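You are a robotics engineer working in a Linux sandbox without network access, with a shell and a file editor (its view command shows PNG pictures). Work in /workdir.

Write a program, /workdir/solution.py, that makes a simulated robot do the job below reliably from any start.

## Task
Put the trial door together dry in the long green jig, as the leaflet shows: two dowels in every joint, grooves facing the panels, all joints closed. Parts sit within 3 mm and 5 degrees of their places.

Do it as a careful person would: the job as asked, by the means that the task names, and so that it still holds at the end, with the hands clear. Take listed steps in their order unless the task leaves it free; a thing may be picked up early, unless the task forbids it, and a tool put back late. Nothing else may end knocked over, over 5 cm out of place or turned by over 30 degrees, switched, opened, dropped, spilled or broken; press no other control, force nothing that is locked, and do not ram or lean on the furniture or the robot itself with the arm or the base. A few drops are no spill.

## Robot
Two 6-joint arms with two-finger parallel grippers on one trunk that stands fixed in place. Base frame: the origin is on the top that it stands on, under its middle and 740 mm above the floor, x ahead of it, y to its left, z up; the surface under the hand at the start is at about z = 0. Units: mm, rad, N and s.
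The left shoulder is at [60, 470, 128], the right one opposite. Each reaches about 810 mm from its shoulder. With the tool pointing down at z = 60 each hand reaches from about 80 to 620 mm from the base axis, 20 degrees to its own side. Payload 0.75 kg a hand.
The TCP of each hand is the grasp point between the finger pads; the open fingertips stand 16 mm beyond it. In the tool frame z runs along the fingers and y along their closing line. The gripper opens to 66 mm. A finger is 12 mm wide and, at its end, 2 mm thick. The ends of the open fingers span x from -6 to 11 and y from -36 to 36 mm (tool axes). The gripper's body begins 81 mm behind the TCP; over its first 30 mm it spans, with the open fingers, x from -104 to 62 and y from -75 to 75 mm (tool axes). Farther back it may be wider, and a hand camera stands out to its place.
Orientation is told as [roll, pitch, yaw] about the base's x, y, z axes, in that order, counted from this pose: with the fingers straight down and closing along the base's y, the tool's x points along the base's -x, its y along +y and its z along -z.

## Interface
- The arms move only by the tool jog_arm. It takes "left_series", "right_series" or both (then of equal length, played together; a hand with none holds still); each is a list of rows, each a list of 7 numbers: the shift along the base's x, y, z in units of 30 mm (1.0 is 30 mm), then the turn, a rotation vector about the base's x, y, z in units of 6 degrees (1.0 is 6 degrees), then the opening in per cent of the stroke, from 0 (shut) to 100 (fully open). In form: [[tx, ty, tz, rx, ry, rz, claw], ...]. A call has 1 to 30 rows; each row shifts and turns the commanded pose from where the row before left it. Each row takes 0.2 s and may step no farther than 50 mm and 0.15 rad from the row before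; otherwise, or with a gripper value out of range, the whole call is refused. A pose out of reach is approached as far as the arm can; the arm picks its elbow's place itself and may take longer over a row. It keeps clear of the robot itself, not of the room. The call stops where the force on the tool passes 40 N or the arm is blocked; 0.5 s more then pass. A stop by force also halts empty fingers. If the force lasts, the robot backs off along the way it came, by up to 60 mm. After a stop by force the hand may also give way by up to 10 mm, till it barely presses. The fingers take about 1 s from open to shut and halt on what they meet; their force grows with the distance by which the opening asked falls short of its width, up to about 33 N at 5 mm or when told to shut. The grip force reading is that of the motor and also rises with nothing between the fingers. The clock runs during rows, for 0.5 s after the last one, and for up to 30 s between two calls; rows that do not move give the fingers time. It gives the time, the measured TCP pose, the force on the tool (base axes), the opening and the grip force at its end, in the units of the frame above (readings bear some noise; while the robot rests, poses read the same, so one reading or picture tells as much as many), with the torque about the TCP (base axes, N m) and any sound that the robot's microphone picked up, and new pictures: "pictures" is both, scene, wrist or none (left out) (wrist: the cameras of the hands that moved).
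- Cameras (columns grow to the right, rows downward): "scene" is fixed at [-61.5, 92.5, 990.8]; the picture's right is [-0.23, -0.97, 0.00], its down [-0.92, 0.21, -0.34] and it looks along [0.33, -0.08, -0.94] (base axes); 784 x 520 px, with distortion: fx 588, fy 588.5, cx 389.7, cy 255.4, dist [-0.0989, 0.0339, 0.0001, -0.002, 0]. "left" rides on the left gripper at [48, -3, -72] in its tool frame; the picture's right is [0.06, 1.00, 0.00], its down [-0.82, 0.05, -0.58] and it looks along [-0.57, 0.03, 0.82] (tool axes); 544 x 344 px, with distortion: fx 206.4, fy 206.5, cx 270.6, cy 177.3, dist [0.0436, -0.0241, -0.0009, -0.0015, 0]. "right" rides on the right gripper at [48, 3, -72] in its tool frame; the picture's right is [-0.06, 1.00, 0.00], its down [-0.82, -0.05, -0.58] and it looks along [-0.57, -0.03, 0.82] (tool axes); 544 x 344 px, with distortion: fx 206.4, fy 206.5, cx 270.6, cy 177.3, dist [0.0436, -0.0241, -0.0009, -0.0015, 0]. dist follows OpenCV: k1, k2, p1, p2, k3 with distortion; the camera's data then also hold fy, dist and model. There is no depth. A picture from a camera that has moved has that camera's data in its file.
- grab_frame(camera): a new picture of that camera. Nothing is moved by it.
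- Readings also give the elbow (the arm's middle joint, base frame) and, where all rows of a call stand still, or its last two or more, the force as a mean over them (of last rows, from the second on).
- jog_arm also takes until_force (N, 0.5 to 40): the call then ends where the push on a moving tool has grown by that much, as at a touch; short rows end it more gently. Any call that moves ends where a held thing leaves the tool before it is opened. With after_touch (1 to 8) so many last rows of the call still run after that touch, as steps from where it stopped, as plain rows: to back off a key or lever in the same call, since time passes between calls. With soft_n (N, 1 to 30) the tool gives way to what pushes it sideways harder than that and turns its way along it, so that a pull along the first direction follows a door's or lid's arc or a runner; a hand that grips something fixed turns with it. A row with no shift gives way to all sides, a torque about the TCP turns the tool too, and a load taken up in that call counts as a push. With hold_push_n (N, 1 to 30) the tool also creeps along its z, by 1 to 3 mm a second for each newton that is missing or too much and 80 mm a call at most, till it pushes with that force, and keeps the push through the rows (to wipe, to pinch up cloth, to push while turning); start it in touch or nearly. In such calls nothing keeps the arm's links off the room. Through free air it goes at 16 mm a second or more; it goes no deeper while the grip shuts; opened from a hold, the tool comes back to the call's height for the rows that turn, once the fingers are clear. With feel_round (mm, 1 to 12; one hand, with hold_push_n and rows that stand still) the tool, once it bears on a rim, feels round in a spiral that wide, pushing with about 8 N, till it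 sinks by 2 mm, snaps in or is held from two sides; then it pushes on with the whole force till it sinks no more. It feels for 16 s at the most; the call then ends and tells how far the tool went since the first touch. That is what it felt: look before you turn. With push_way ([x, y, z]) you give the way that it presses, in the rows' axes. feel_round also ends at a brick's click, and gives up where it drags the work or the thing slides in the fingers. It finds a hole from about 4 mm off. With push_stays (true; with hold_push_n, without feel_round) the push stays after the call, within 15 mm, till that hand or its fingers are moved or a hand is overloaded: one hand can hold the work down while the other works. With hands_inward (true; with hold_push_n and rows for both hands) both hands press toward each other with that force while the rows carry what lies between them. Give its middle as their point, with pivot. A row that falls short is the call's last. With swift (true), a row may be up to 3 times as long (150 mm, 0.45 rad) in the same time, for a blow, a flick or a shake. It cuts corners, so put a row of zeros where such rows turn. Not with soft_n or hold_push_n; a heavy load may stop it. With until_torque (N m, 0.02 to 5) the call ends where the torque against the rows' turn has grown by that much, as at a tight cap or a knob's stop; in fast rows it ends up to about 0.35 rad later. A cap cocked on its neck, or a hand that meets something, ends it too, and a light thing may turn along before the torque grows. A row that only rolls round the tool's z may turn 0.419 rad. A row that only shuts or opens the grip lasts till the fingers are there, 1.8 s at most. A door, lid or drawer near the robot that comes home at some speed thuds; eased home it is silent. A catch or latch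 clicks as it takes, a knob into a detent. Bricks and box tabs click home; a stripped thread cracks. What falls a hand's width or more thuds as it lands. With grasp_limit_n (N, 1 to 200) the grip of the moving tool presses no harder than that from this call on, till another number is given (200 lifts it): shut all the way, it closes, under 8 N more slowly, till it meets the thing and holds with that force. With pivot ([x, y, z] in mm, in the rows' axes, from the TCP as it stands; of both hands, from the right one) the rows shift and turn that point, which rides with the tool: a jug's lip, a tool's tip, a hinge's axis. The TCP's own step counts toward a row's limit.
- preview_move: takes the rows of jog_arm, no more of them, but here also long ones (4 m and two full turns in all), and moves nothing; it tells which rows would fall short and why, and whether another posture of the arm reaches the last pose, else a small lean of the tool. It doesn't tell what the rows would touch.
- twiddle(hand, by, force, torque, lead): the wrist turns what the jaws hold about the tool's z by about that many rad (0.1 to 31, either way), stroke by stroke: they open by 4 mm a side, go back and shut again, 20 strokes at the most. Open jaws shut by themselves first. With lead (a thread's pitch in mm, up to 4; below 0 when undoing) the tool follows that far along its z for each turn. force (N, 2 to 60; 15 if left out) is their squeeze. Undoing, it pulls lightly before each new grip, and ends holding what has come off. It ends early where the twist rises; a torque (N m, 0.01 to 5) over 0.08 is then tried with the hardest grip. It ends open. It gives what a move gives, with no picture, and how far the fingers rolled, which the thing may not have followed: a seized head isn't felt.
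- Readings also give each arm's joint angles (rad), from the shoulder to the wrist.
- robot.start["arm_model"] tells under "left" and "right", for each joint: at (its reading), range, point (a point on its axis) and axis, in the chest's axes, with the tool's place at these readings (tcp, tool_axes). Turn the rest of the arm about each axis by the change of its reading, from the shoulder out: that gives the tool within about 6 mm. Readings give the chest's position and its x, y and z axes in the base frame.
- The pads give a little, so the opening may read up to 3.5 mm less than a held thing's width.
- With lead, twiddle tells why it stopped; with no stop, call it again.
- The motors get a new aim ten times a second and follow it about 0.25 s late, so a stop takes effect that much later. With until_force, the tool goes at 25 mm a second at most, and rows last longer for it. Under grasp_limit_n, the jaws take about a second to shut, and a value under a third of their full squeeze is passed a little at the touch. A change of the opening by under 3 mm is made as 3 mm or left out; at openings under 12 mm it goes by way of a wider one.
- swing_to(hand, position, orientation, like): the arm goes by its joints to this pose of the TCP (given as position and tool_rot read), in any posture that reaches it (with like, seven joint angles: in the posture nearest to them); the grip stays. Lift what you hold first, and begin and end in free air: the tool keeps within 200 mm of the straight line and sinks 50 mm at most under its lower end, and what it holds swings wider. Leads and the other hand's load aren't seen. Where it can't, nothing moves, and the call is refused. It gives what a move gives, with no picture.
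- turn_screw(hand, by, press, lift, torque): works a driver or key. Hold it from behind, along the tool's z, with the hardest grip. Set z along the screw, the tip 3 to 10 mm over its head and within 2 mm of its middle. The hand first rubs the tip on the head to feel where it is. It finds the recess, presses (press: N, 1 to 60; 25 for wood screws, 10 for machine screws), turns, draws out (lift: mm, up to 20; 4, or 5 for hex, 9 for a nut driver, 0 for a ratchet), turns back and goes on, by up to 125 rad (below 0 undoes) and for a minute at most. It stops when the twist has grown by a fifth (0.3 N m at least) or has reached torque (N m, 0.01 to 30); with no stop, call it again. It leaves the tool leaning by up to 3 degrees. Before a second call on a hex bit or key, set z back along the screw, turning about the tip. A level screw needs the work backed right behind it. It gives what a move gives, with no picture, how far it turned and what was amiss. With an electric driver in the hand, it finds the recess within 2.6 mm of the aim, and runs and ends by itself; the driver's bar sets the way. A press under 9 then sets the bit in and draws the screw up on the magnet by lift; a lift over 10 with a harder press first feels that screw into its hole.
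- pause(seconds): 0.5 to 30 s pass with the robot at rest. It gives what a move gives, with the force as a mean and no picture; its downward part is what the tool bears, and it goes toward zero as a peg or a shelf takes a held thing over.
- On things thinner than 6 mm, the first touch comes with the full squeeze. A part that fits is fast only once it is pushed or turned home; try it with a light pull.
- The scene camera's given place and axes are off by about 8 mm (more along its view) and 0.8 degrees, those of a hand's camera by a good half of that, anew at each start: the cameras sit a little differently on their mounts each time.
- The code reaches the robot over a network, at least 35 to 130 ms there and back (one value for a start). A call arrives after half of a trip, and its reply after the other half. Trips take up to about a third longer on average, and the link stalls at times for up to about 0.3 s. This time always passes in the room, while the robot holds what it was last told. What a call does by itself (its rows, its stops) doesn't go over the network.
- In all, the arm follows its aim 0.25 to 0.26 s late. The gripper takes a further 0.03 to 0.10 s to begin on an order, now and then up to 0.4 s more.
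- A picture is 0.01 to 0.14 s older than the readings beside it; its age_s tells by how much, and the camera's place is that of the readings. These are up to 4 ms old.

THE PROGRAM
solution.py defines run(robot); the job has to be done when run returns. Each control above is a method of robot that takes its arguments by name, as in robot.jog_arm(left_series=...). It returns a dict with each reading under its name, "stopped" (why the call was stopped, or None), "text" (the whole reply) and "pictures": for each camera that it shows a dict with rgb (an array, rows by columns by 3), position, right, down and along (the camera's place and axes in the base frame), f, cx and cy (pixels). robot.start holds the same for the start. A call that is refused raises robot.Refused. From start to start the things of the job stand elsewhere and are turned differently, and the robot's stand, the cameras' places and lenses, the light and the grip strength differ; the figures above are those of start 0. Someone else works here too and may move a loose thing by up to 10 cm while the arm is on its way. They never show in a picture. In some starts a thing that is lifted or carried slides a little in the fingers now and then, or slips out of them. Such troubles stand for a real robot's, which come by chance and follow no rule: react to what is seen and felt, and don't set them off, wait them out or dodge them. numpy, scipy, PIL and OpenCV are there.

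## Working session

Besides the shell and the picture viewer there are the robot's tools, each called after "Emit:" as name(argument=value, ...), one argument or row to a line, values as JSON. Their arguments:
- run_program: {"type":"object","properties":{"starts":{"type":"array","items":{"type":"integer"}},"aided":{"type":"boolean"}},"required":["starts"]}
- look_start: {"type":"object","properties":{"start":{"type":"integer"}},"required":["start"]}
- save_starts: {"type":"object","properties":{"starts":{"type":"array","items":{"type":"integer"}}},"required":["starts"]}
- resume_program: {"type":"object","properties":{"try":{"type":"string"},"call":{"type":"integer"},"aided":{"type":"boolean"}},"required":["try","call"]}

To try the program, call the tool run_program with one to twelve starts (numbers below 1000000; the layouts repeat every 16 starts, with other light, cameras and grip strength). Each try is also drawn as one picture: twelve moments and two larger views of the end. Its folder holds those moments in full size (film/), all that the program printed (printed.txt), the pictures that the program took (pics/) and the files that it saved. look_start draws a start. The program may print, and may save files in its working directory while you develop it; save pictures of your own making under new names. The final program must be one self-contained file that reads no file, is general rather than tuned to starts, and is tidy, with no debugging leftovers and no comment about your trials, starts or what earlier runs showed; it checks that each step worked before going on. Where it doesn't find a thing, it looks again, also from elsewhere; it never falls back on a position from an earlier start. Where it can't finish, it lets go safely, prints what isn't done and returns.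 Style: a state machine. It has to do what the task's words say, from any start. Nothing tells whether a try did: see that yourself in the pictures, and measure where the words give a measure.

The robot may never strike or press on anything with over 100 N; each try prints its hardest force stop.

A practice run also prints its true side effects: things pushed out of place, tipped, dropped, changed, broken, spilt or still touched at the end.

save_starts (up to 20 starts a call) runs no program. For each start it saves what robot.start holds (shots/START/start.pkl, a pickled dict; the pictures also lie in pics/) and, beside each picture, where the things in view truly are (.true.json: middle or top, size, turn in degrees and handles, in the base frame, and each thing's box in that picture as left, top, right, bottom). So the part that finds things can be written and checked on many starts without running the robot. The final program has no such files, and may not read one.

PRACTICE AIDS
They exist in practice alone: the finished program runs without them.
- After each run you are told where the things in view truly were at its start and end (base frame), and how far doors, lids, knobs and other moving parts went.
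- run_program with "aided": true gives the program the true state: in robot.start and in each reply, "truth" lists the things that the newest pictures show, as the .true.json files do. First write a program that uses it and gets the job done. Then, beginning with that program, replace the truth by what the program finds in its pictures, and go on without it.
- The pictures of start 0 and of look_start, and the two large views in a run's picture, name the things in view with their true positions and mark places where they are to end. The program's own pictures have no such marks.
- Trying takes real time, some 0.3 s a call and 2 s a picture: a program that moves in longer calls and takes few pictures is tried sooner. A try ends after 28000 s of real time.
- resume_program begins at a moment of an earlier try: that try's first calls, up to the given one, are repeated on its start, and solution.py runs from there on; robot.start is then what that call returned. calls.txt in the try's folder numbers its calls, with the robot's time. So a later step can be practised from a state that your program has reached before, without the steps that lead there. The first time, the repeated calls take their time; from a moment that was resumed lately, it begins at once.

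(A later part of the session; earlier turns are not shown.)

```bash
cd /workdir && cat src/c_vision.py src/d_find.py
```

```text
# ------------------------------------------------------------------------------------ vision

ALL_ROUND = unit(np.mgrid[-1:2, -1:2, -1:2].reshape(3, -1).T)


def tone(rgb):
    """Brightness and two colour contrasts, as logarithms: light and colour cast only shift them."""
    mix = np.float32([[0.2, 1.5, 0], [0.2, -1.5, 1.5], [0.2, 0, -1.5]])
    return np.log(np.asarray(rgb, np.float32) + 12) @ mix


def sample(image, spots):
    """The image's values at a two-dimensional array of pixel places."""
    return cv2.remap(image, spots.astype(np.float32), None, cv2.INTER_LINEAR, borderMode=cv2.BORDER_REPLICATE)


def rise(change, steps):
    """The part of changes in tone that goes the expected way; where none is expected, any way counts."""
    return np.where(steps.any(-1), (change * steps).sum(-1), norm(change, axis=-1))


class Picture:
    """A camera's picture, with the arms' postures and openings at that time."""

    def __init__(self, camera, data, reply):
        self.rgb, self.hand = np.ascontiguousarray(data["rgb"]), camera if camera in SIDE else None
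        self.q = {hand: read_posture(reply, hand) for hand in SIDE}
        self.opening = {hand: reply[hand + "_grip_width"] for hand in SIDE}
        self.focal = np.array([data["f"], data.get("fy", data["f"])])
        self.centre = np.array([data["cx"], data["cy"]])
        self.dist = np.array(data.get("dist", np.zeros(5)), float)
        axes = np.array([data["right"], data["down"], data["along"]]).T
        self.told = pose(data["position"], Rotation.from_matrix(axes).as_matrix())
        self.sharp = cv2.GaussianBlur(self.rgb.astype(np.float32), (0, 0), 0.6)
        self.tones = {blur: tone(cv2.GaussianBlur(self.sharp, (0, 0), blur)) for blur in (1, 2)}
        self.free = None

    def cover(self, image, hulls):
        """Fills in the outlines of convex sets of points that are given in the camera's axes."""
        for hull in hulls:
            points = hull[hull[:, 2] > 10]
            if len(points):
                cv2.fillConvexPoly(image, cv2.convexHull(np.int32(np.round(self.pixels(points)))), 1)
        return image

    def shows(self, spots):
        u, v = np.moveaxis(np.round(spots).astype(int), -1, 0)
        return self.free[np.clip(v, 0, self.free.shape[0] - 1), np.clip(u, 0, self.free.shape[1] - 1)]

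    def pixels(self, points):
        """Where points that are given in the camera's axes appear."""
        x, y = np.moveaxis(points[..., :2] / np.maximum(points[..., 2:], 1e-3), -1, 0)
        k1, k2, p1, p2, k3 = self.dist
        r2 = np.minimum(x * x + y * y, 2.9)
        scale = 1 + r2 * (k1 + r2 * (k2 + r2 * k3)) + 2 * np.clip(p1 * y + p2 * x, -0.05, 0.05)
        return np.stack([x * scale + p2 * r2, y * scale + p1 * r2], -1) * self.focal + self.centre

    def rays(self, spots):
        matrix = np.diag([*self.focal, 1.0])
        matrix[:2, 2] = self.centre
        flat = cv2.undistortPointsIter(spots.reshape(-1, 1, 2), matrix, self.dist, None, None, (3, 25, 1e-3))
        return np.c_[flat[:, 0], np.ones(len(flat))]

    def contrast(self, spots, normals, steps, blur):
        """How well edges at these places (one row for each guess) show the expected steps in tone."""
        reach = normals * (blur + 0.5)
        change = sample(self.tones[blur], spots + reach) - sample(self.tones[blur], spots - reach)
        return np.where(self.shows(spots), np.tanh(rise(change, steps) / 0.25), 0.15).mean(-1)

    def find_edges(self, spots, normals, steps, reach):
        """For each spot: how far along its normal the expected edge lies, and whether there is one."""
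        offsets = np.arange(-np.ceil(reach) - 1.5, np.ceil(reach) + 1.6, 0.5)
        line = spots[:, None] + normals[:, None] * offsets[:, None]
        along = normals[:, None, ::-1] * (1, -1)
        profile = sum(sample(self.sharp, line + along * k) for k in (-0.8, 0, 0.8)) / 3
        tones = tone(profile)
        step = rise(tones[:, 5:-1] - tones[:, 1:-5], steps[:, None])
        slope = norm(profile[:, 3:-1] - profile[:, 1:-3], axis=2)
        before, here, after = slope[:, :-2], slope[:, 1:-1], slope[:, 2:]
        peak = (here >= before) & (here > after) & (here > 5) & (step > 0.04)
        score = peak * np.minimum(step, 0.25) * np.exp(-0.5 * (offsets[3:-3] / reach) ** 2)
        best = np.arange(len(spots)), score.argmax(1)
        fine = (before - after)[best] / np.minimum((before - 2 * here + after)[best], -1e-6)
        return offsets[3:-3][best[1]] + 0.25 * np.clip(fine, -1, 1), score[best] > 0


class Unknown:
    """Six numbers of the filter's state: a pose, corrected in its own axes, or six joint errors."""

    def __init__(self, value, first):
        self.value, self.rows = value, slice(first, first + 6)

    def corrected(self, change):
        d = change[self.rows]
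        return self.value + d if self.value.ndim == 1 else self.value @ pose(d[:3], rot(d[3:]))


class Body:
    """A thing of the job.  Its place is given in the axes of its bearer: a hand, a body or None for the bench."""

    def __init__(self, shape, place, bearer):
        self.shape, self.place, self.bearer = shape, place, bearer
        self.veiled = 0.0  # a holder may hide it up to this height


class World:
    """What is known of the things, of the arms' errors and of the cameras' mounts."""

    OFFSET = np.array([1.2, 1.2, 1.2, 3, 3, 3]) * DEG
    DRIFT = np.array([0.06, 0.06, 0.06, 0.1, 0.1, 0.1]) * DEG
    JITTER = np.array([0.035, 0.035, 0.04, 0.06, 0.06, 0.06]) * DEG

    def __init__(self, scene, mounts, postures):
        self.unknowns, self.cov, self.bodies = [], np.zeros((0, 0)), []
        self.random = np.random.default_rng(0)
        self.q = dict(postures)
        self.scene = self.unknown(scene, [8, 8, 14] + [DEG] * 3)
        self.mount = {h: self.unknown(mounts[h], [4, 4, 6] + [0.3 * DEG] * 3) for h in SIDE}
        self.errors = {h: [self.unknown(np.zeros(6), spread) for spread in (self.OFFSET, self.DRIFT, self.JITTER)]
                       for h in SIDE}

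    def unknown(self, value, spread):
        self.unknowns.append(Unknown(value, len(self.cov)))
        self.cov = np.pad(self.cov, (0, 6))
        self.cov[-6:, -6:] = np.diag(np.square(spread))
        return self.unknowns[-1]

    def add(self, shape, place, spread, bearer=None):
        self.bodies.append(Body(shape, self.unknown(place, spread), bearer))
        return self.bodies[-1]

    def state(self):
        return {u: u.value for u in self.unknowns}, self.cov.copy(), dict(self.q), list(self.bodies)

    def restore(self, state):
        values, cov, q, bodies = state
        self.unknowns, self.cov, self.q, self.bodies = list(values), cov.copy(), dict(q), list(bodies)
        for unknown, value in values.items():
            unknown.value = value

    def fade(self, unknown, keep, added):
        self.cov[unknown.rows] *= np.reshape(keep, (-1, 1))
        self.cov[:, unknown.rows] *= keep
        self.cov[unknown.rows, unknown.rows] += added

    def moved(self, hand, q):
        """Takes a new posture of an arm; its small errors change with the way it has gone."""
        if np.array_equal(q, self.q[hand]):
            return
        _, drift, jitter = self.errors[hand]
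        change = np.abs(q - self.q[hand])
        for error, spread, keep in ((drift, self.DRIFT, np.exp(-norm(change) / 0.5 - change / 0.05)),
                                    (jitter, self.JITTER, np.exp(-change / 0.001))):
            error.value = error.value * keep
            self.fade(error, keep, np.diag(spread**2 * (1 - keep**2)))
        self.q[hand] = q

    def loosen(self, body, spread, about=(0, 0, 0), keep=1.0):
        """Allows that a body has shifted and turned, in its own axes, about a point of it."""
        A = adjoint(pose(about))
        self.fade(body.place, keep, A @ np.diag(np.square(spread)) @ A.T)

    def put(self, body, bearer, place, spread, about=(0, 0, 0)):
        """Hands a body over to a new bearer, in whose axes the place is given."""
        body.bearer, body.place.value, body.veiled = bearer, place, 0.0
        self.loosen(body, spread, about, keep=0.0)

    def turn_about(self, body):
        """Gives a body the axes of its twin that is turned half round."""
        body.place.value = body.place.value @ HALF_TURN
        self.fade(body.place, np.array([-1.0, -1, 1, -1, -1, 1]), 0.0)

    def joint_error(self, hand):
        return sum(error.value for error in self.errors[hand])

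    def tool(self, hand):
        return forward(hand, self.q[hand] + self.joint_error(hand))[0]

    def place(self, body):
        """The pose of a body or of any other bearer in the base frame."""
        if isinstance(body, Body):
            return self.place(body.bearer) @ body.place.value
        return self.tool(body) if body else np.eye(4)

    def chain(self, bearer, unknown):
        """A pose in the base frame, and its twist for a change of each number of the state."""
        T, A = np.eye(4), np.zeros((6, len(self.cov)))
        if isinstance(bearer, Body):
            T, A = self.chain(bearer.bearer, bearer.place)
        elif bearer:
            T, axes = forward(bearer, self.q[bearer] + self.joint_error(bearer))
            for error in self.errors[bearer]:
                A[:, error.rows] = axes
        T = T @ unknown.value
        A[:, unknown.rows] = adjoint(T)
        return T, A

    def camera(self, picture):
        for hand in SIDE:
            self.moved(hand, picture.q[hand])
        return self.chain(picture.hand, self.mount.get(picture.hand, self.scene))

    def mask(self, picture):
        """Marks the pixels that the robot does not cover."""
        robot, view = np.zeros(picture.rgb.shape[:2], np.uint8), inv(self.camera(picture)[0])
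        for hand, opening in picture.opening.items():
            if hand != picture.hand:
                balls = arm_balls(hand, self.q[hand] + self.joint_error(hand), opening)[:, None]
                picture.cover(robot, apply(view, balls[..., :3]) + balls[..., 3:] * ALL_ROUND)
                continue
            for sign in (1, -1):
                line = picture.pixels(apply(inv(self.mount[hand].value), finger_outline(sign, opening)))
                base, low = line[0] - (0, 6), line[-1] + 3 * (line[-1] - line[-2])
                outline = [base + (sign * 600, 0), base, *line, low, low + (sign * 600, 0)]
                cv2.fillPoly(robot, [np.int32(np.round(outline))], 1)
        robot[[0, -1]] = robot[:, [0, -1]] = 1
        picture.free = cv2.dilate(robot, cv2.getStructuringElement(cv2.MORPH_ELLIPSE, (7, 7))) == 0
        return picture

    def view(self, picture, body):
        """A body's pose in the camera's axes, and its twist in its own axes for each number of the state."""
        (camera, by_camera), (place, by_place) = self.camera(picture), self.chain(body.bearer, body.place)
        return inv(camera) @ place, adjoint(inv(place)) @ (by_place - by_camera)

    def cast(self, eye, rays):
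        """Depth, paint and unsigned normal of what the rays hit."""
        depth = np.where(rays[:, 2] < -1e-3, (eye[2] + 5) / np.maximum(-rays[:, 2], 1e-3), 1e6)
        x, y, _ = (eye + rays * depth[:, None]).T
        paint = np.where((x > 0) & (x < 490) & (np.abs(y) < 480), BENCH, BACKDROP)
        normal = np.tile(Z, (len(rays), 1))
        for body in self.bodies:
            T = self.place(body)
            far, colour, face = body.shape.cast(apply(inv(T), eye), rays @ T[:3, :3])
            hit = far < depth
            depth[hit], paint[hit] = far[hit], colour[hit]
            normal[hit] = 0.3 if body.shape is DOWEL else np.abs(T[:3, face[hit]].T)
        return depth, paint, normal

    def outline(self, picture, body):
        """The points on a body's edges that should show well, with their normals and steps in tone.

        The step is zero where it cannot be foreseen: at a dowel, before the backdrop, between two upright faces.
        """
        camera, view = self.camera(picture)[0], self.view(picture, body)[0]
        points, ways = body.shape.edges(inv(view)[:3, 3])
        seen = apply(view, points)
        spots = picture.pixels(seen)
        along = picture.pixels(apply(view, points + 0.2 * ways)) - spots
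        normals = unit(along)[:, ::-1] * (1, -1)
        rows = np.flatnonzero((seen[:, 2] > 20) & (norm(seen[:, :2], axis=1) < 1.5 * seen[:, 2])
                              & picture.shows(spots))
        rows = rows[self.cast(camera[:3, 3], seen[rows] @ camera[:3, :3].T)[0] > 1 - 0.3 / seen[rows, 2]]
        cells = np.c_[np.round(spots[rows] / (1.5 if body.shape is DOWEL else 2.5)), np.round(ways[rows])]
        rows = rows[np.unique(cells, axis=0, return_index=True)[1]]
        if not len(rows):
            return points[rows], normals[rows], np.zeros((0, 3))
        beside = spots[rows] + normals[rows] * np.array([-2.2, -0.3, 0.3, 2.2])[:, None, None]
        _, paint, facing = self.cast(camera[:3, 3], picture.rays(beside) @ camera[:3, :3].T)
        looks = np.c_[tone(COLOURS[paint] * (0.55 + 0.45 * facing[:, 2:])), 0.15 * facing[:, :2]]
        paint, changes = paint.reshape(4, -1), np.diff(looks.reshape(4, -1, 5), axis=0)
        before, size, after = norm(changes, axis=2)
        good = (size > 0.12) & (np.maximum(before, after) < 0.6 * size) & (paint != VAGUE).all(0)
        good &= apply(camera, seen[rows])[:, 2] > body.veiled + 3
        steps = changes[1, :, :3]
        foreseen = (norm(steps, axis=1) > 0.12) & ~np.isin(paint[1:3], (BACKDROP, BEECH)).any(0)
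        foreseen &= (paint[1:3] != SAGE).all(0) | (paint[1:3] == BENCH).any(0)
        return points[rows[good]], normals[rows[good]], (unit(steps) * foreseen[:, None])[good]

    @staticmethod
    def flow(picture, view, points):
        """Where a body's points appear, and how that changes with a twist of the body."""
        spots = picture.pixels(apply(view, points))
        moved = np.stack([points + 0.01 * e for e in np.eye(3)] + [points + np.cross(1e-4 * e, points)
                                                                   for e in np.eye(3)])
        change = (picture.pixels(apply(view, moved)) - spots) / np.repeat([0.01, 1e-4], 3)[:, None, None]
        return spots, np.moveaxis(change, 0, -1)

    def search(self, picture, spots, flow, normals, steps, cov):
        """The twist, among those that the filter allows, that lays the outline best on the picture."""
        rows = self.random.permutation(len(spots))[:400]
        spots, flow, normals, steps = spots[rows], flow[rows], normals[rows], steps[rows]
        root = np.linalg.cholesky(cov + 1e-14 * np.eye(6))
        flow = np.float32(flow @ root).reshape(-1, 6).T
        guesses = self.random.normal(size=(2500, 6)) * self.random.uniform(0.2, 1.5, (2500, 1))
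        for blur in (2, 2, 2, 1, 1, 1):
            moved = np.float32(spots) + (np.float32(guesses) @ flow).reshape(len(guesses), -1, 2)
            score = picture.contrast(moved, np.float32(normals), steps, blur) - 0.004 * (guesses**2).sum(1)
            best = guesses[np.argsort(-score)[:20]]
            scatter = self.random.normal(size=(300, 20)) @ (best - best.mean(0)) / 8
            guesses = np.vstack([best, best[self.random.integers(0, 6, 300)] + scatter])
        return root @ best[0]

    def observe(self, picture, body, need=0.5):
        """Fits a body to a picture.  Tells the share of its outline that was found, and the outline's size.

        The filter takes the fit only if that share is as large as needed.
        """
        view, A = self.view(picture, body)
        start = [Unknown(u.value, u.rows.start) for u in self.unknowns]
        gain, shift = self.cov @ A.T, np.zeros(6)
        cov = A @ gain
        points, normals, steps = self.outline(picture, body)
        if len(points) < 8:
            return 0.0, 0
        slack = adjoint(pose(points.mean(0))) * np.repeat([0.1, 0.001], 3)
        cov += slack @ slack.T
        spots, flow = self.flow(picture, view, points)
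        doubt = np.sqrt(np.percentile(np.einsum("nik,kl,nil->n", flow, cov, flow), 80))

        def settle(twist):
            change = gain @ np.linalg.solve(cov, twist)
            for unknown, was in zip(self.unknowns, start):
                unknown.value = was.corrected(change)

        if doubt > 1.3:
            shift = self.search(picture, spots, flow, normals, steps, cov)
        for reach in (3, 2, 1.5):
            if doubt > 1.3 and reach != 2:
                settle(shift)
                points, normals, steps = self.outline(picture, body)
                if len(points) < 8:
                    settle(0 * shift)
                    return 0.0, 0
            spots, flow = self.flow(picture, view @ pose(shift[:3], rot(shift[3:])), points)
            offset, found = picture.find_edges(spots, normals, steps, reach)
            J = np.einsum("ni,nik->nk", normals, flow)
            target = offset + J @ shift
            for _ in range(6):
                weight = found / (1 + ((target - J @ shift) / (0.3 * reach)) ** 2) / 0.8**2
                information = J.T @ (J * weight[:, None])
                shift = np.linalg.solve(information + inv(cov), J.T @ (weight * target))
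        share = np.mean(found & (np.abs(target - J @ shift) < 0.8))
        settle(shift * (share >= need))
        if share >= need:
            self.cov -= gain @ np.linalg.solve(np.eye(6) + information @ cov, information) @ gain.T
            self.cov = (self.cov + self.cov.T) / 2
        return share, len(points)

    def see_fingers(self, picture):
        """Finds how a camera sits on its hand from the outline of the open fingers."""
        mount, share = self.mount[picture.hand], np.linspace(0.15, 0.85, 12)[:, None]
        points, ways, signs = [], [], []
        for sign in (1, -1):
            back, ridge, front, rear, low = finger_outline(sign, picture.opening[picture.hand])
            for a, b in (((back + ridge) / 2, ridge), (front, rear), (rear, (rear + low) / 2)):
                points.append(a + share * (b - a))
                ways.append(np.tile(sign * unit(b - a), (len(share), 1)))
        points, ways = np.vstack(points), np.vstack(ways)
        view, A = inv(mount.value), -adjoint(mount.value)
        gain = self.cov[:, mount.rows] @ A.T
        cov = A @ gain[mount.rows] + np.diag(np.repeat([0.1, 0.002], 3) ** 2)
        spots, flow = self.flow(picture, view, points)
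        normals = unit(picture.pixels(apply(view, points + ways)) - spots)[:, ::-1] * (-1, 1)
        steps = np.tile(np.float32([1, 0, 0]), (len(points), 1))
        picture.free = np.ones(picture.rgb.shape[:2], bool)
        shift = self.search(picture, spots, flow, normals, steps, cov)
        for reach in (3, 2, 1.5):
            spots, flow = self.flow(picture, view @ pose(shift[:3], rot(shift[3:])), points)
            offset, found = picture.find_edges(spots, normals, steps, reach)
            J = np.einsum("ni,nik->nk", normals, flow)
            target = offset + J @ shift
            for _ in range(6):
                weight = found / (1 + ((target - J @ shift) / (0.3 * reach)) ** 2) / 0.8**2
                information = J.T @ (J * weight[:, None])
                shift = np.linalg.solve(information + inv(cov), J.T @ (weight * target))
        share = np.mean(found & (np.abs(target - J @ shift) < 0.8))
        if share >= 0.6:
            change = gain @ np.linalg.solve(cov, shift)
            for unknown in self.unknowns:
                unknown.value = unknown.corrected(change)
            self.cov -= gain @ np.linalg.solve(np.eye(6) + information @ cov, information) @ gain.T
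        return share


# ---------------------------------------------------------------------------- finding things

CELL = 3.0
BENCH_GRID = np.stack(np.meshgrid(np.arange(30, 660, CELL), np.arange(-500, 500, CELL), 0, indexing="ij"), -1)[:, :, 0]
UNSURE = (4, 4, 3, 0.01, 0.015, 0.04)


def paint_map(world, picture, paint):
    """How much each pixel has the colour of a paint, judged against the colour of the bench."""
    spots = picture.pixels(apply(inv(world.camera(picture)[0]), BENCH_GRID[:150:5, ::5]))
    shown = picture.shows(spots)
    if shown.sum() < 20:
        return None
    colour = (picture.tones[1] - np.median(sample(picture.tones[1], spots)[shown], 0))[..., 1:]
    wanted = (tone(COLOURS[paint]) - tone(COLOURS[BENCH]))[1:]
    strength = np.clip(colour @ wanted / (wanted @ wanted) * 2.5 - 0.4, 0, 1)
    return np.float32(strength * np.clip((unit(colour) @ unit(wanted) - 0.86) / 0.08, 0, 1))


def footprints(world, pictures, paint, size, heights, count):
    """The likeliest places on the bench for a block of this paint and size that fills these heights."""
    total, views = np.zeros((2,) + BENCH_GRID.shape[:2], np.float32)
    for picture in pictures:
        view, painted = inv(world.camera(picture)[0]), paint_map(world, picture, paint)
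        if painted is None:
            continue
        known = picture.cover(0 * painted, [apply(view @ world.place(b), b.shape.corners) for b in world.bodies])
        for height in heights:
            spots = picture.pixels(apply(view, BENCH_GRID + height * Z))
            shown = picture.shows(spots) * (1 - sample(known, spots))
            total += shown * np.log(0.1 + sample(painted, spots))
            views += shown
    filled = np.exp((total + 0.3 * np.log(0.3)) / (views + 0.3))
    reach = int((norm(size) / 2 + 18) / CELL)
    around = np.moveaxis(np.mgrid[-reach:reach + 1, -reach:reach + 1], 0, -1) * CELL
    best, angles = np.zeros((2,) + filled.shape)
    for angle in np.arange(0, np.pi, 2 * CELL / max(size)):
        outside = (np.abs(around @ rot(Z * angle)[:2, :2]) - np.divide(size, 2)).max(-1)
        inner, ring = np.clip(0.5 - outside / CELL, 0, 1), (outside > 3) & (outside < 15)
        score = cv2.filter2D(filled, -1, np.float32(inner / inner.sum() - ring / ring.sum()))
        angles[score > best] = angle
        best = np.maximum(best, score)
    places = []
    while len(places) < count and best.max() > 0.08:
        cell = np.unravel_index(best.argmax(), best.shape)
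        places.append(pose(BENCH_GRID[cell], rot(Z * angles[cell])))
        best[(np.abs(apply(inv(places[-1]), BENCH_GRID)[..., :2]) < np.divide(size, 2) + 15).all(-1)] = 0
    return places


def find_standing(world, pictures, shape, count=1, spread=UNSURE):
    """Adds up to so many things of a shape to the world, those that the pictures bear out best."""
    high = shape.size[2]
    foot, veiled = (0, 0) if shape in (JIG, RACK) else (HOLDER_FLOOR, min(HOLDER_TOP, 0.53 * high))

    def fit(place):
        body = world.add(shape, place @ pose(foot * Z), spread)
        body.veiled = veiled
        best_first = sorted(pictures, key=lambda picture: -len(world.outline(picture, body)[0]))
        return body, evidence(world, best_first, body)

    places = footprints(world, pictures, shape.paint, shape.footprint,
                        np.linspace(max(veiled, 0.4 * high), foot + high - 3, 3), count + 3)
    before, scores = world.state(), []
    for place in places:
        scores.append(fit(place)[1])
        world.restore(before)
    log('find', shape.size, [(p[:2, 3], int(x)) for p, x in zip(places, scores)])
    return [fit(places[i])[0] for i in np.argsort(scores)[::-1][:count] if scores[i] > 8]


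def evidence(world, pictures, body, need=0.5):
    """By how many points the found part of a body's outline outweighs the rest."""
    shares, counts = np.array([world.observe(picture, body, need) for picture in pictures]).T
    return (2 * shares - 1) @ counts


def shade(world, pictures, body, points, beside):
    """How bright points of a body are against those to either side of them, in the view where they are darkest."""
    ratios = [1.0]
    for picture, slip in product(pictures, (-0.3, 0, 0.3)):
        camera = world.camera(picture)[0]
        seen = apply(world.view(picture, body)[0], np.array(points) + np.outer(slip + np.array([0, 1, -1]), beside)[:, None])
        spots = picture.pixels(seen)
        clear = world.cast(camera[:3, 3], seen[0] @ camera[:3, :3].T)[0] > 1 - 8 / seen[0, :, 2]
        clear &= picture.shows(spots).all(0) & (norm(spots[1] - spots[2], axis=1) > 4)
        if clear.sum() >= 2:
            light = sample(picture.sharp, spots)[:, clear].mean((1, 2)) + 5
            ratios.append(light[0] / light[1:].min())
    return min(ratios)
```

```bash
cd /workdir && for f in dev/x4.py dev/go.py dev/mk.py dev/rec.py dev/dbg.py dev/ed.py dev/lg dev/lr dev/z.py dev/sh.py dev/t_plan.py dev/tp dev/t_survey.py; do echo "#### $f"; cat $f; done; ls runs | tail -30
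```

```text
#### dev/x4.py
GIVE = DEG / np.array([3e3, 4e3, 8e3, 1.2e3, 1.5e3, 1e3])
def shove(rig,h,point,force,n=6,sway=0,ramp=3):
    q=rig.world.q[h]; arm=rig.arms[h]; E=rig.effects(h,point); strain=GIVE*-E[2]*force
    k=np.arange(1,n+1)[:,None]
    c=np.c_[np.sin(1.1*k),np.sin(0.75*k)]*np.minimum(np.minimum(k,k[::-1]-1)/6,1)*sway
    path=q+np.pad(c@inv(E[[0,1,5],3:]).T[:2],((0,0),(3,0)))+np.eye(6)[1]*0.05*DEG
    aims,_=arm.commands(q,path)
    aims=[forward(h,inverse(h,a)+strain*min((i+1)/ramp,1))[0] for i,a in enumerate(aims)]
    if rig.play({h:aims}): rig.relax(h)
class J(Job):
    def st(s,point=None):
        m=s.miss(s.seat())[:3] if point is None else apply(inv(s.seat())@s.world.tool(s.hand),point)-DOWEL_LONG*Z
        s.txt+=' (%.1f %.1f %.1f|%.0f)'%(*m,s.rig.force(s.hand)[2]); return m[2]
    def measure(s):
        s.rig.relax(s.hand)
        if s.part.bearer==s.hand: s.release()
        else: s.rig.arms[s.hand].opening=20; s.rig.go(s.hand,raised(s.world.tool(s.hand),22),step=8)
        s.world.put(s.part,s.piece.support.body,raised(s.piece.seat,7),(.5,1,5,.02,.02,1e-4),10*Z)
        sh=s.look_at_door(3); m=s.miss(s.seat(),(15-s.height())*Z); s.txt+=' =>[%.1f %.1f %.1f r %.1f %.1f s%.1f]'%(*fd(m)[:5],sh); return m[2] if sh>.45 else -9
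    def lower(s):
        rig,h,w=s.rig,s.hand,s.world
        m='TSWRTF'[(len(s.done)+int(abs(rig.robot.start['right_position'][1])*10))%6]; s.txt=m
        rig.sweep(h,rig.sink(h,s.in_tool(),s.height()-15+3),s.in_tool()); s.st()
        shove(rig,h,s.in_tool(),8); s.st()
        if m=='R':
            for _ in range(2):
                T,c=w.tool(h),apply(s.seat(),13*Z); q=w.q[h]; strain=GIVE*-rig.effects(h,s.in_tool())[2]*9
                path=rig.line(h,[turn(np.array([np.cos(a),np.sin(a),0])*3*DEG*np.sin(a/6),c)@T for a in np.linspace(0,6*np.pi,28)],step=50)
                rig.play({h:[forward(h,inverse(h,a)+strain)[0] for a in rig.arms[h].commands(q,path)[0]]}); s.st()
        z=s.measure()
        if m=='S' and z>2:
            s.piece.grip=raised(s.piece.grip,5); s.close_on(w.place(s.part))
            for _ in range(2): shove(rig,h,s.in_tool(),9,29,1.2); s.st()
            z=s.measure()
        if z>2:
            if m in 'SR': m='T'; s.txt+=' T'
            finger=pose(rotation=w.tool(h)[:3,:3])@pose(-FINGERTIP); top=apply(w.place(s.part),DOWEL_LONG*Z); home=apply(s.seat(),DOWEL_LONG*Z)
            rig.jaws(h,0)
            for force in (10,14,18,22,22,22) if m=='T' else (12,16,20):
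                goal=pose(home+(top-home)*z/(top-home)[2]+2.5*Z)@finger
                rig.go(h,goal,step=6)
                for _ in range(5):
                    if (np.abs(difference(goal@pose(FINGERTIP),w.tool(h)@pose(FINGERTIP))[:3])<(.6,1,1.5)).all(): break
                    rig.nudge(h,goal,FINGERTIP,(.6,1,1.5,.03,.03,.05))
                rig.sweep(h,rig.sink(h,FINGERTIP,apply(w.tool(h),FINGERTIP)[2]-home[2]-z),FINGERTIP)
                if m=='F': rig.bear(h,force+3,feel_round=1)
                else: shove(rig,h,FINGERTIP,force,*((25,1.0) if m=='W' else ()))
                z=s.st(FINGERTIP); rig.relax(h)
                if z<2.2: break
            s.measure()
        log('EXP',s.txt); s.done.append(s.todo.pop(0))
        return 'choose' if len(s.done)<7 else None
    def poise(s):
        Job.poise(s); return 'lower' if s.piece.shape is DOWEL else 'lower0'
    lower0=Job.lower
@recorded
def run(robot):
    J(robot).run()
#### dev/go.py
@recorded
def run(robot):
    if 'RESUME' in globals():
        job=resume(robot)
        if 'time_s' in robot.start: job.rig.take(robot.start)
    else: job=Job(robot)
    try: job.run()
    finally:
        print('state',job.state,job.piece and job.piece.name,'done',len(job.done))
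#### dev/mk.py
"""mk.py script [try call]: builds solution.py from src, the recorder and a dev script."""
import sys,glob,pickle,base64
s=''.join(open(f).read() for f in sorted(glob.glob('/workdir/src/[a-z]_*.py')))
if len(sys.argv)>1:
    s+=open('/workdir/dev/rec.py').read()+open(sys.argv[1]).read()
if len(sys.argv)>2:
    ck=pickle.load(open(f'/workdir/runs/{sys.argv[2]}/ck.pkl','rb'))[1]; n=int(sys.argv[3])
    s+='\nRESUME=(%d,%r)\n'%(n,base64.b64encode(ck[n]))
open('/workdir/solution.py','w').write(s); compile(s,'solution','exec')
#### dev/rec.py


import pickle, time, traceback, io, base64, zlib
np.set_printoptions(precision=2,suppress=True,linewidth=200)
_LOG=open('log.txt','w')
_REC=[]
_BASE=[0]
def ncall(): return _BASE[0]+len(_REC)-1
def log(*a): print('[%d]'%ncall(),*a,file=_LOG,flush=True)
def fmt(T): return '%s %s'%(np.round(T[:3,3],1),np.round(Rotation.from_matrix(T[:3,:3]).as_euler('xyz',degrees=True),2))
def fd(d): return np.round(np.r_[d[:3],d[3:]/DEG],2)
def extra(t): return [l for l in t.split('\n') if not l.startswith(('left_','right_','chest','time_s')) and 'joints allow' not in l]
class Recorder:
    def __init__(s,robot): s._r=robot; s.start=robot.start; s.Refused=robot.Refused; _REC.append(('start',{},robot.start))
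    def __getattr__(s,n):
        def f(**k):
            r=getattr(s._r,n)(**k); _REC.append((n,k,r))
            if r.get('stopped'): log('STOP',r['stopped'][:150])
            return r
        return f
class _P(pickle.Pickler):
    def persistent_id(s,o):
        if isinstance(o,Recorder): return 'ROBOT'
        if isinstance(o,Shape) or (isinstance(o,type) and o.__module__==Shape.__module__):
            return next(k for k,v in globals().items() if v is o)
def dumps(o):
    b=io.BytesIO(); _P(b).dump(o); return zlib.compress(b.getvalue(),1)
_CK={}
def save(o,name=''):
    _CK[ncall()]=dumps(o); log('CHECKPOINT',name)
def resume(robot):
    class U(pickle.Unpickler):
        def persistent_load(s,k): return robot if k=='ROBOT' else globals()[k]
    _BASE[0]=RESUME[0]
    return U(io.BytesIO(zlib.decompress(base64.b64decode(RESUME[1])))).load()
def _pack():
    out=[]
    for n,k,r in _REC:
        r=dict(r); r['pictures']={c:dict(p,rgb=cv2.imencode('.png',np.ascontiguousarray(p['rgb']))[1]) for c,p in (r.get('pictures') or {}).items()}
        out.append((n,k,r))
    pickle.dump(out,open('rec.pkl','wb')); pickle.dump((_BASE[0],_CK),open('ck.pkl','wb'))
def recorded(main):
    def run(robot):
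        t0=time.time()
        try: main(Recorder(robot))
        except Exception: log(traceback.format_exc()); print(traceback.format_exc()[-300:])
        log('real',time.time()-t0); _pack()
    return run
#### dev/dbg.py
import sys,pickle,glob,time
exec(''.join(open(f).read() for f in sorted(glob.glob('/workdir/src/[a-z]_*.py'))))
np.set_printoptions(precision=2,suppress=True,linewidth=200)
def toolof(d,h): return pose(d[h+'_position'],Rotation.from_euler('xyz',d[h+'_tool_rot']).as_matrix()@TOOL_DOWN)
def picof(d,c):
    return Picture(c,d['pictures'][c],d)
def worldof(d):
    return World(picof(d,'scene').told,{h:inv(toolof(d,h))@picof(d,h).told for h in SIDE},{h:read_posture(d,h) for h in SIDE})
def sheet(ims,c,name='/workdir/pics/a.png'):
    H=max(i.shape[0] for i in ims);W=max(i.shape[1] for i in ims)
    ims=[cv2.copyMakeBorder(i,0,H-i.shape[0],0,W-i.shape[1],0) for i in ims]
    while len(ims)%c: ims.append(ims[0]*0)
    cv2.imwrite(name,np.vstack([np.hstack(ims[i:i+c]) for i in range(0,len(ims),c)])[:,:,::-1])
def overlay(w,p,sc=2,bodies=None):
    im=p.rgb.copy(); im[~p.free]=im[~p.free]//2+np.uint8([0,0,60])
    im=cv2.resize(im,None,fx=sc,fy=sc,interpolation=cv2.INTER_CUBIC)
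    for b in bodies or w.bodies:
        P=w.outline(p,b)[0]; q=np.round((p.pixels(apply(w.view(p,b)[0],P))+.5)*sc-.5).astype(int); [cv2.circle(im,(int(a),int(b)),int(sc//3),(255,0,255),-1) for a,b in q]
    return im
def loadrec(run):
    R=pickle.load(open(f'/workdir/runs/{run}/rec.pkl','rb')); out=[]; last=None
    for n,k,r in R:
        if 'time_s' in r: last=r
        d=dict(last); d.update(call=n,args=k,text=r['text'],pictures={c:dict(p,rgb=cv2.imdecode(p['rgb'],1)) for c,p in r['pictures'].items()}); out.append(d)
    return out
def extra(t): return [l for l in t.split('\n') if not l.startswith(('left_','right_','chest','time_s')) and 'joints allow' not in l]
import io,zlib
def fmt(T): return '%s %s'%(np.round(T[:3,3],1),np.round(Rotation.from_matrix(T[:3,:3]).as_euler('xyz',degrees=True),2))
def fd(d): return np.round(np.r_[d[:3],d[3:]/DEG],2)
class Run:
    """A recorded try: r[call] is the reply, r.pic(call) the picture, r.state(call) the last checkpoint up to that call."""
    def __init__(s,name):
        s.R=pickle.load(open(f'/workdir/runs/{name}/rec.pkl','rb')); s.base,s.ck=pickle.load(open(f'/workdir/runs/{name}/ck.pkl','rb'))
    def __getitem__(s,n):
        i=n-s.base; c,k,r=s.R[i]; last=next(x[2] for x in s.R[i::-1] if 'time_s' in x[2])
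        return dict(last,call=c,args=k,text=r['text'],pictures={c:dict(p,rgb=cv2.imdecode(p['rgb'],1)) for c,p in r['pictures'].items()})
    def pics(s,a=0,b=10**6): return [i+s.base for i,x in enumerate(s.R) if x[0]=='grab_frame' and a<=i+s.base<=b]
    def pic(s,n,w=None):
        d=s[n]; p=picof(d,list(d['pictures'])[0]); return w.mask(p) if w else p
    def state(s,n):
        class U(pickle.Unpickler):
            def persistent_load(s,k): return None if k=='ROBOT' else globals()[k]
        return U(io.BytesIO(zlib.decompress(s.ck[max([k for k in s.ck if k<=n] or [min(s.ck)])]))).load()
def crop(im,c,half,sc=1):
    c=(np.array(c)*sc).astype(int); h=(np.array(half)*sc).astype(int)
    im=cv2.copyMakeBorder(im,h[1],h[1],h[0],h[0],0); c=np.clip(c,0,np.array(im.shape[1::-1])-2*h)
    return im[c[1]:c[1]+2*h[1],c[0]:c[0]+2*h[0]]
def label(im,t):
    im=np.ascontiguousarray(im); cv2.putText(im,str(t),(3,14),0,.5,(0,255,255),1); return im
#### dev/ed.py
def sub(f,a,b):
    f='/workdir/src/'+f; s=open(f).read(); assert s.count(a)==1,(f,a,s.count(a)); open(f,'w').write(s.replace(a,b))
def between(f,a,b,new):
    """replace from the start of a up to the start of b"""
    f='/workdir/src/'+f; s=open(f).read(); assert s.count(a)==1,(f,a,s.count(a)); i=s.index(a); j=s.index(b,i+1) if b else len(s); open(f,'w').write(s[:i]+new+s[j:])
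#### dev/lg
#!/bin/bash
grep -v 'CHECKPOINT $' /workdir/runs/$1*/log.txt | sed 's/np.float64//g' | cut -c1-${3:-220} | tail -n +${2:-1}
#### dev/lr
#!/bin/bash
# lr run from to [width]: log lines between two calls
grep -v 'CHECKPOINT $' /workdir/runs/$1/log.txt | sed 's/np.float64//g; s/CHECKPOINT/##/; s/  */ /g' | awk -v a=$2 -v b=$3 -F'[][]' '/^\[[0-9]+\]/{n=$2} n>=a && n<=b' | cut -c1-${4:-170}
#### dev/z.py
"""z.py cols scale half run:call[o][@z] ...: crops round the present seat (o = overlay)"""
exec(open('/workdir/dev/dbg.py').read())
ims=[]; sc=float(sys.argv[2]); half=int(sys.argv[3]); R={}
for a in sys.argv[4:]:
    if ':' in a: name,a=a.split(':')
    a,*z=a.split('@'); r=R.setdefault(name,None) or Run(name); R[name]=r
    n=int(a.rstrip('o')); j=r.state(n); w=j.world; p=r.pic(n,w)
    im=overlay(w,p,sc) if a.endswith('o') else cv2.resize(p.rgb,None,fx=sc,fy=sc,interpolation=cv2.INTER_CUBIC)
    cam=w.camera(p)[0]; pt=np.array([0,0,float(z[0]) if z else 25.])+j.lip()
    c=p.pixels(apply(inv(cam)@j.seat(),pt)); im=crop(im,c,(half,half),sc)
    if cam[2,1]>0: im=im[::-1,::-1]
    ims.append(label(im,name[-1]+':'+str(n)))
sheet(ims,int(sys.argv[1]))
#### dev/sh.py
"""sh.py run cols scale call... : overlays of the world as it stood after each picture (call suffixed r = raw)"""
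exec(open('/workdir/dev/dbg.py').read()); exec(open('/workdir/dev/x0.py').read())
r=Run(sys.argv[1]); ims=[]; sc=float(sys.argv[3])
for a in sys.argv[4:]:
    a,*c=a.split(':'); n=int(a.rstrip('r')); p=r.pic(n)
    if a.endswith('r'): im=cv2.resize(p.rgb,None,fx=sc,fy=sc,interpolation=cv2.INTER_CUBIC)
    else:
        s=r.state(n); w=getattr(s,'w',None) or s.world; w.mask(p); im=overlay(w,p,sc)
    if c: c=list(map(int,c[0].split(','))); im=crop(im,c[:2],c[2:],sc)
    ims.append(label(im,n))
sheet(ims,int(sys.argv[2]))
#### dev/t_plan.py
"""t_plan.py x y [first piece]: kinematic dry run of the whole job, with no vision"""
exec(open('/workdir/dev/dbg.py').read())
LAST={}
def log(*a):
    if a[0].strip() in ('grip','watch'): LAST[a[0].strip()+' '+a[1]]=' '.join(map(str,a[2:]))
    if a[0].strip()=='press' and isinstance(a[1],str): LAST['press']='%s %s'%a[1:3]
def save(*a): pass
class Fake:
    Refused=KeyError
    def __init__(s):
        s.T=dict(HOME); s.open={h:66. for h in SIDE}; s.t=0; s.job=None
        d=pickle.load(open('/workdir/shots/0/start.pkl','rb')); s.start=d
    def reply(s):
        r=dict(time_s=s.t,stopped=None,text='')
        for h in SIDE:
            T=s.T[h]; r[h+'_position']=T[:3,3]; r[h+'_tool_rot']=Rotation.from_matrix(T[:3,:3]@TOOL_DOWN).as_euler('xyz')
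            r[h+'_joint angles']=np.insert(inverse(h,T),2,0); r[h+'_ft_force']=np.zeros(3); r[h+'_gripper_force']=0
            j=s.job; w=s.open[h]
            if j and j.part and (j.state in('grasp','hand_over') or j.part.bearer==h): w=max(w,j.part.shape.size[0]-1)
            r[h+'_grip_width']=w
        return r
    def jog_arm(s,**k):
        for h in SIDE:
            for row in k.get(h+'_series',[]):
                assert norm(row[:3])*30<50 and norm(row[3:6])*6*DEG<0.15,row
                s.T[h]=pose(s.T[h][:3,3]+np.array(row[:3])*30,rot(np.array(row[3:6])*6*DEG)@s.T[h][:3,:3]); s.open[h]=row[6]*.66; s.t+=.2
        s.t+=.5
        if 'hold_push_n' in k: s.T[s.job.hand]=raised(s.T[s.job.hand],-s.job.height())
        return s.reply()
    def swing_to(s,hand,position,orientation,like):
        s.T[hand]=pose(position,Rotation.from_euler('xyz',orientation).as_matrix()@TOOL_DOWN); return s.reply()
Arm.lead=lambda s,q,w:np.zeros(6); Job.look=lambda *a,**k:1.0
def build(x,y,first,rail=None):
    f=Fake(); j=Job(f); f.job=j; w=j.world; j.rig.take(f.reply()); [j.rig.relax(h) for h in SIDE]; J=pose((x,y,0)); Q=turn(Z*np.pi/2)
    add=lambda s,p,R=np.eye(4):w.add(s,J@pose(p)@R,UNSURE)
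    j.jig=add(JIG,(0,0,0)); j.rack=add(RACK,(-100,0,0)); add(LOWER_RAIL,*(rail or((46,248,6),Q))); add(UPPER_RAIL,(46,-248,6),Q)
    add(STILE,(-55,336,6),HALF_TURN); add(MUNTIN,(20,336,6)); add(STILE,(95,336,6)); add(PANEL,(30,-317,6),Q); add(PANEL,(30,-374,6),Q)
    for yy,*_ in FULL_RACK.pegs: w.add(DOWEL,pose((0,yy,RACK_FLOOR)),UNSURE,j.rack)
    jig=Piece('jig',JIG,None,None,np.eye(4)); jig.body=j.jig; j.todo=leaflet(jig,first); j.state='choose'
    return f,j
if __name__=='__main__':
  f,j=build(float(sys.argv[1]),float(sys.argv[2]),sys.argv[3]); t0=time.time()
  while j.state:
    st=j.state
    try: j.state=getattr(j,st)()
    except Trouble as e: print('TROUBLE',st,j.piece.name,e,LAST); raise
    if st=='check': print('%-28s t=%4.0f cpu=%3.0f'%(j.piece.name,f.t,time.time()-t0),'; '.join(k+' '+v for k,v in LAST.items())); LAST.clear()
#### dev/tp
#!/bin/bash
python3 /workdir/dev/t_plan.py $1 $2 $3 2>&1 | grep -v "dowel under\|^ \|Trace" | cut -c1-150 | sed "1i == $*"
#### dev/t_survey.py
"""t_survey.py run... : replays the recorded calls through the survey"""
exec(open('/workdir/dev/dbg.py').read())
quiet=len(sys.argv)>2
def log(*a):
    if not quiet: print(*a)
def save(*a): pass
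class Replay:
    def __init__(s,r): s.r=r; s.start=r[0]; s.pics=r.pics(); s.n=0
    def grab_frame(s,camera):
        s.n=s.pics.pop(0); assert camera in s.r[s.n]['pictures']; return s.r[s.n]
    def __getattr__(s,k): return lambda **kw: s.r[s.pics[0]]
for name in sys.argv[1:]:
    t0=time.time(); j=Job(Replay(Run(name)))
    while j.state!='choose': j.state=getattr(j,j.state)()
    w=j.world; J=inv(w.place(j.jig)); names={v:k for k,v in globals().items() if isinstance(v,Shape)}
    print(name,'%.0fs'%(time.time()-t0),' '.join('%s%s'%(names[b.shape][:3],np.round((J@w.place(b))[:2,3]).astype(int)) for b in w.bodies[1:] if b.shape is not DOWEL))
019_start0
019_start1
019_start2
019_start3
019_start4
019_start5
019_start6
019_start7
020_start2
021_start2
022_start2
023_start2
024_start2
024_start3
025_start2
025_start3
026_start2
026_start6
027_start0
027_start1
027_start10
027_start11
027_start14
027_start2
027_start3
027_start4
027_start5
027_start6
027_start8
027_start9
```

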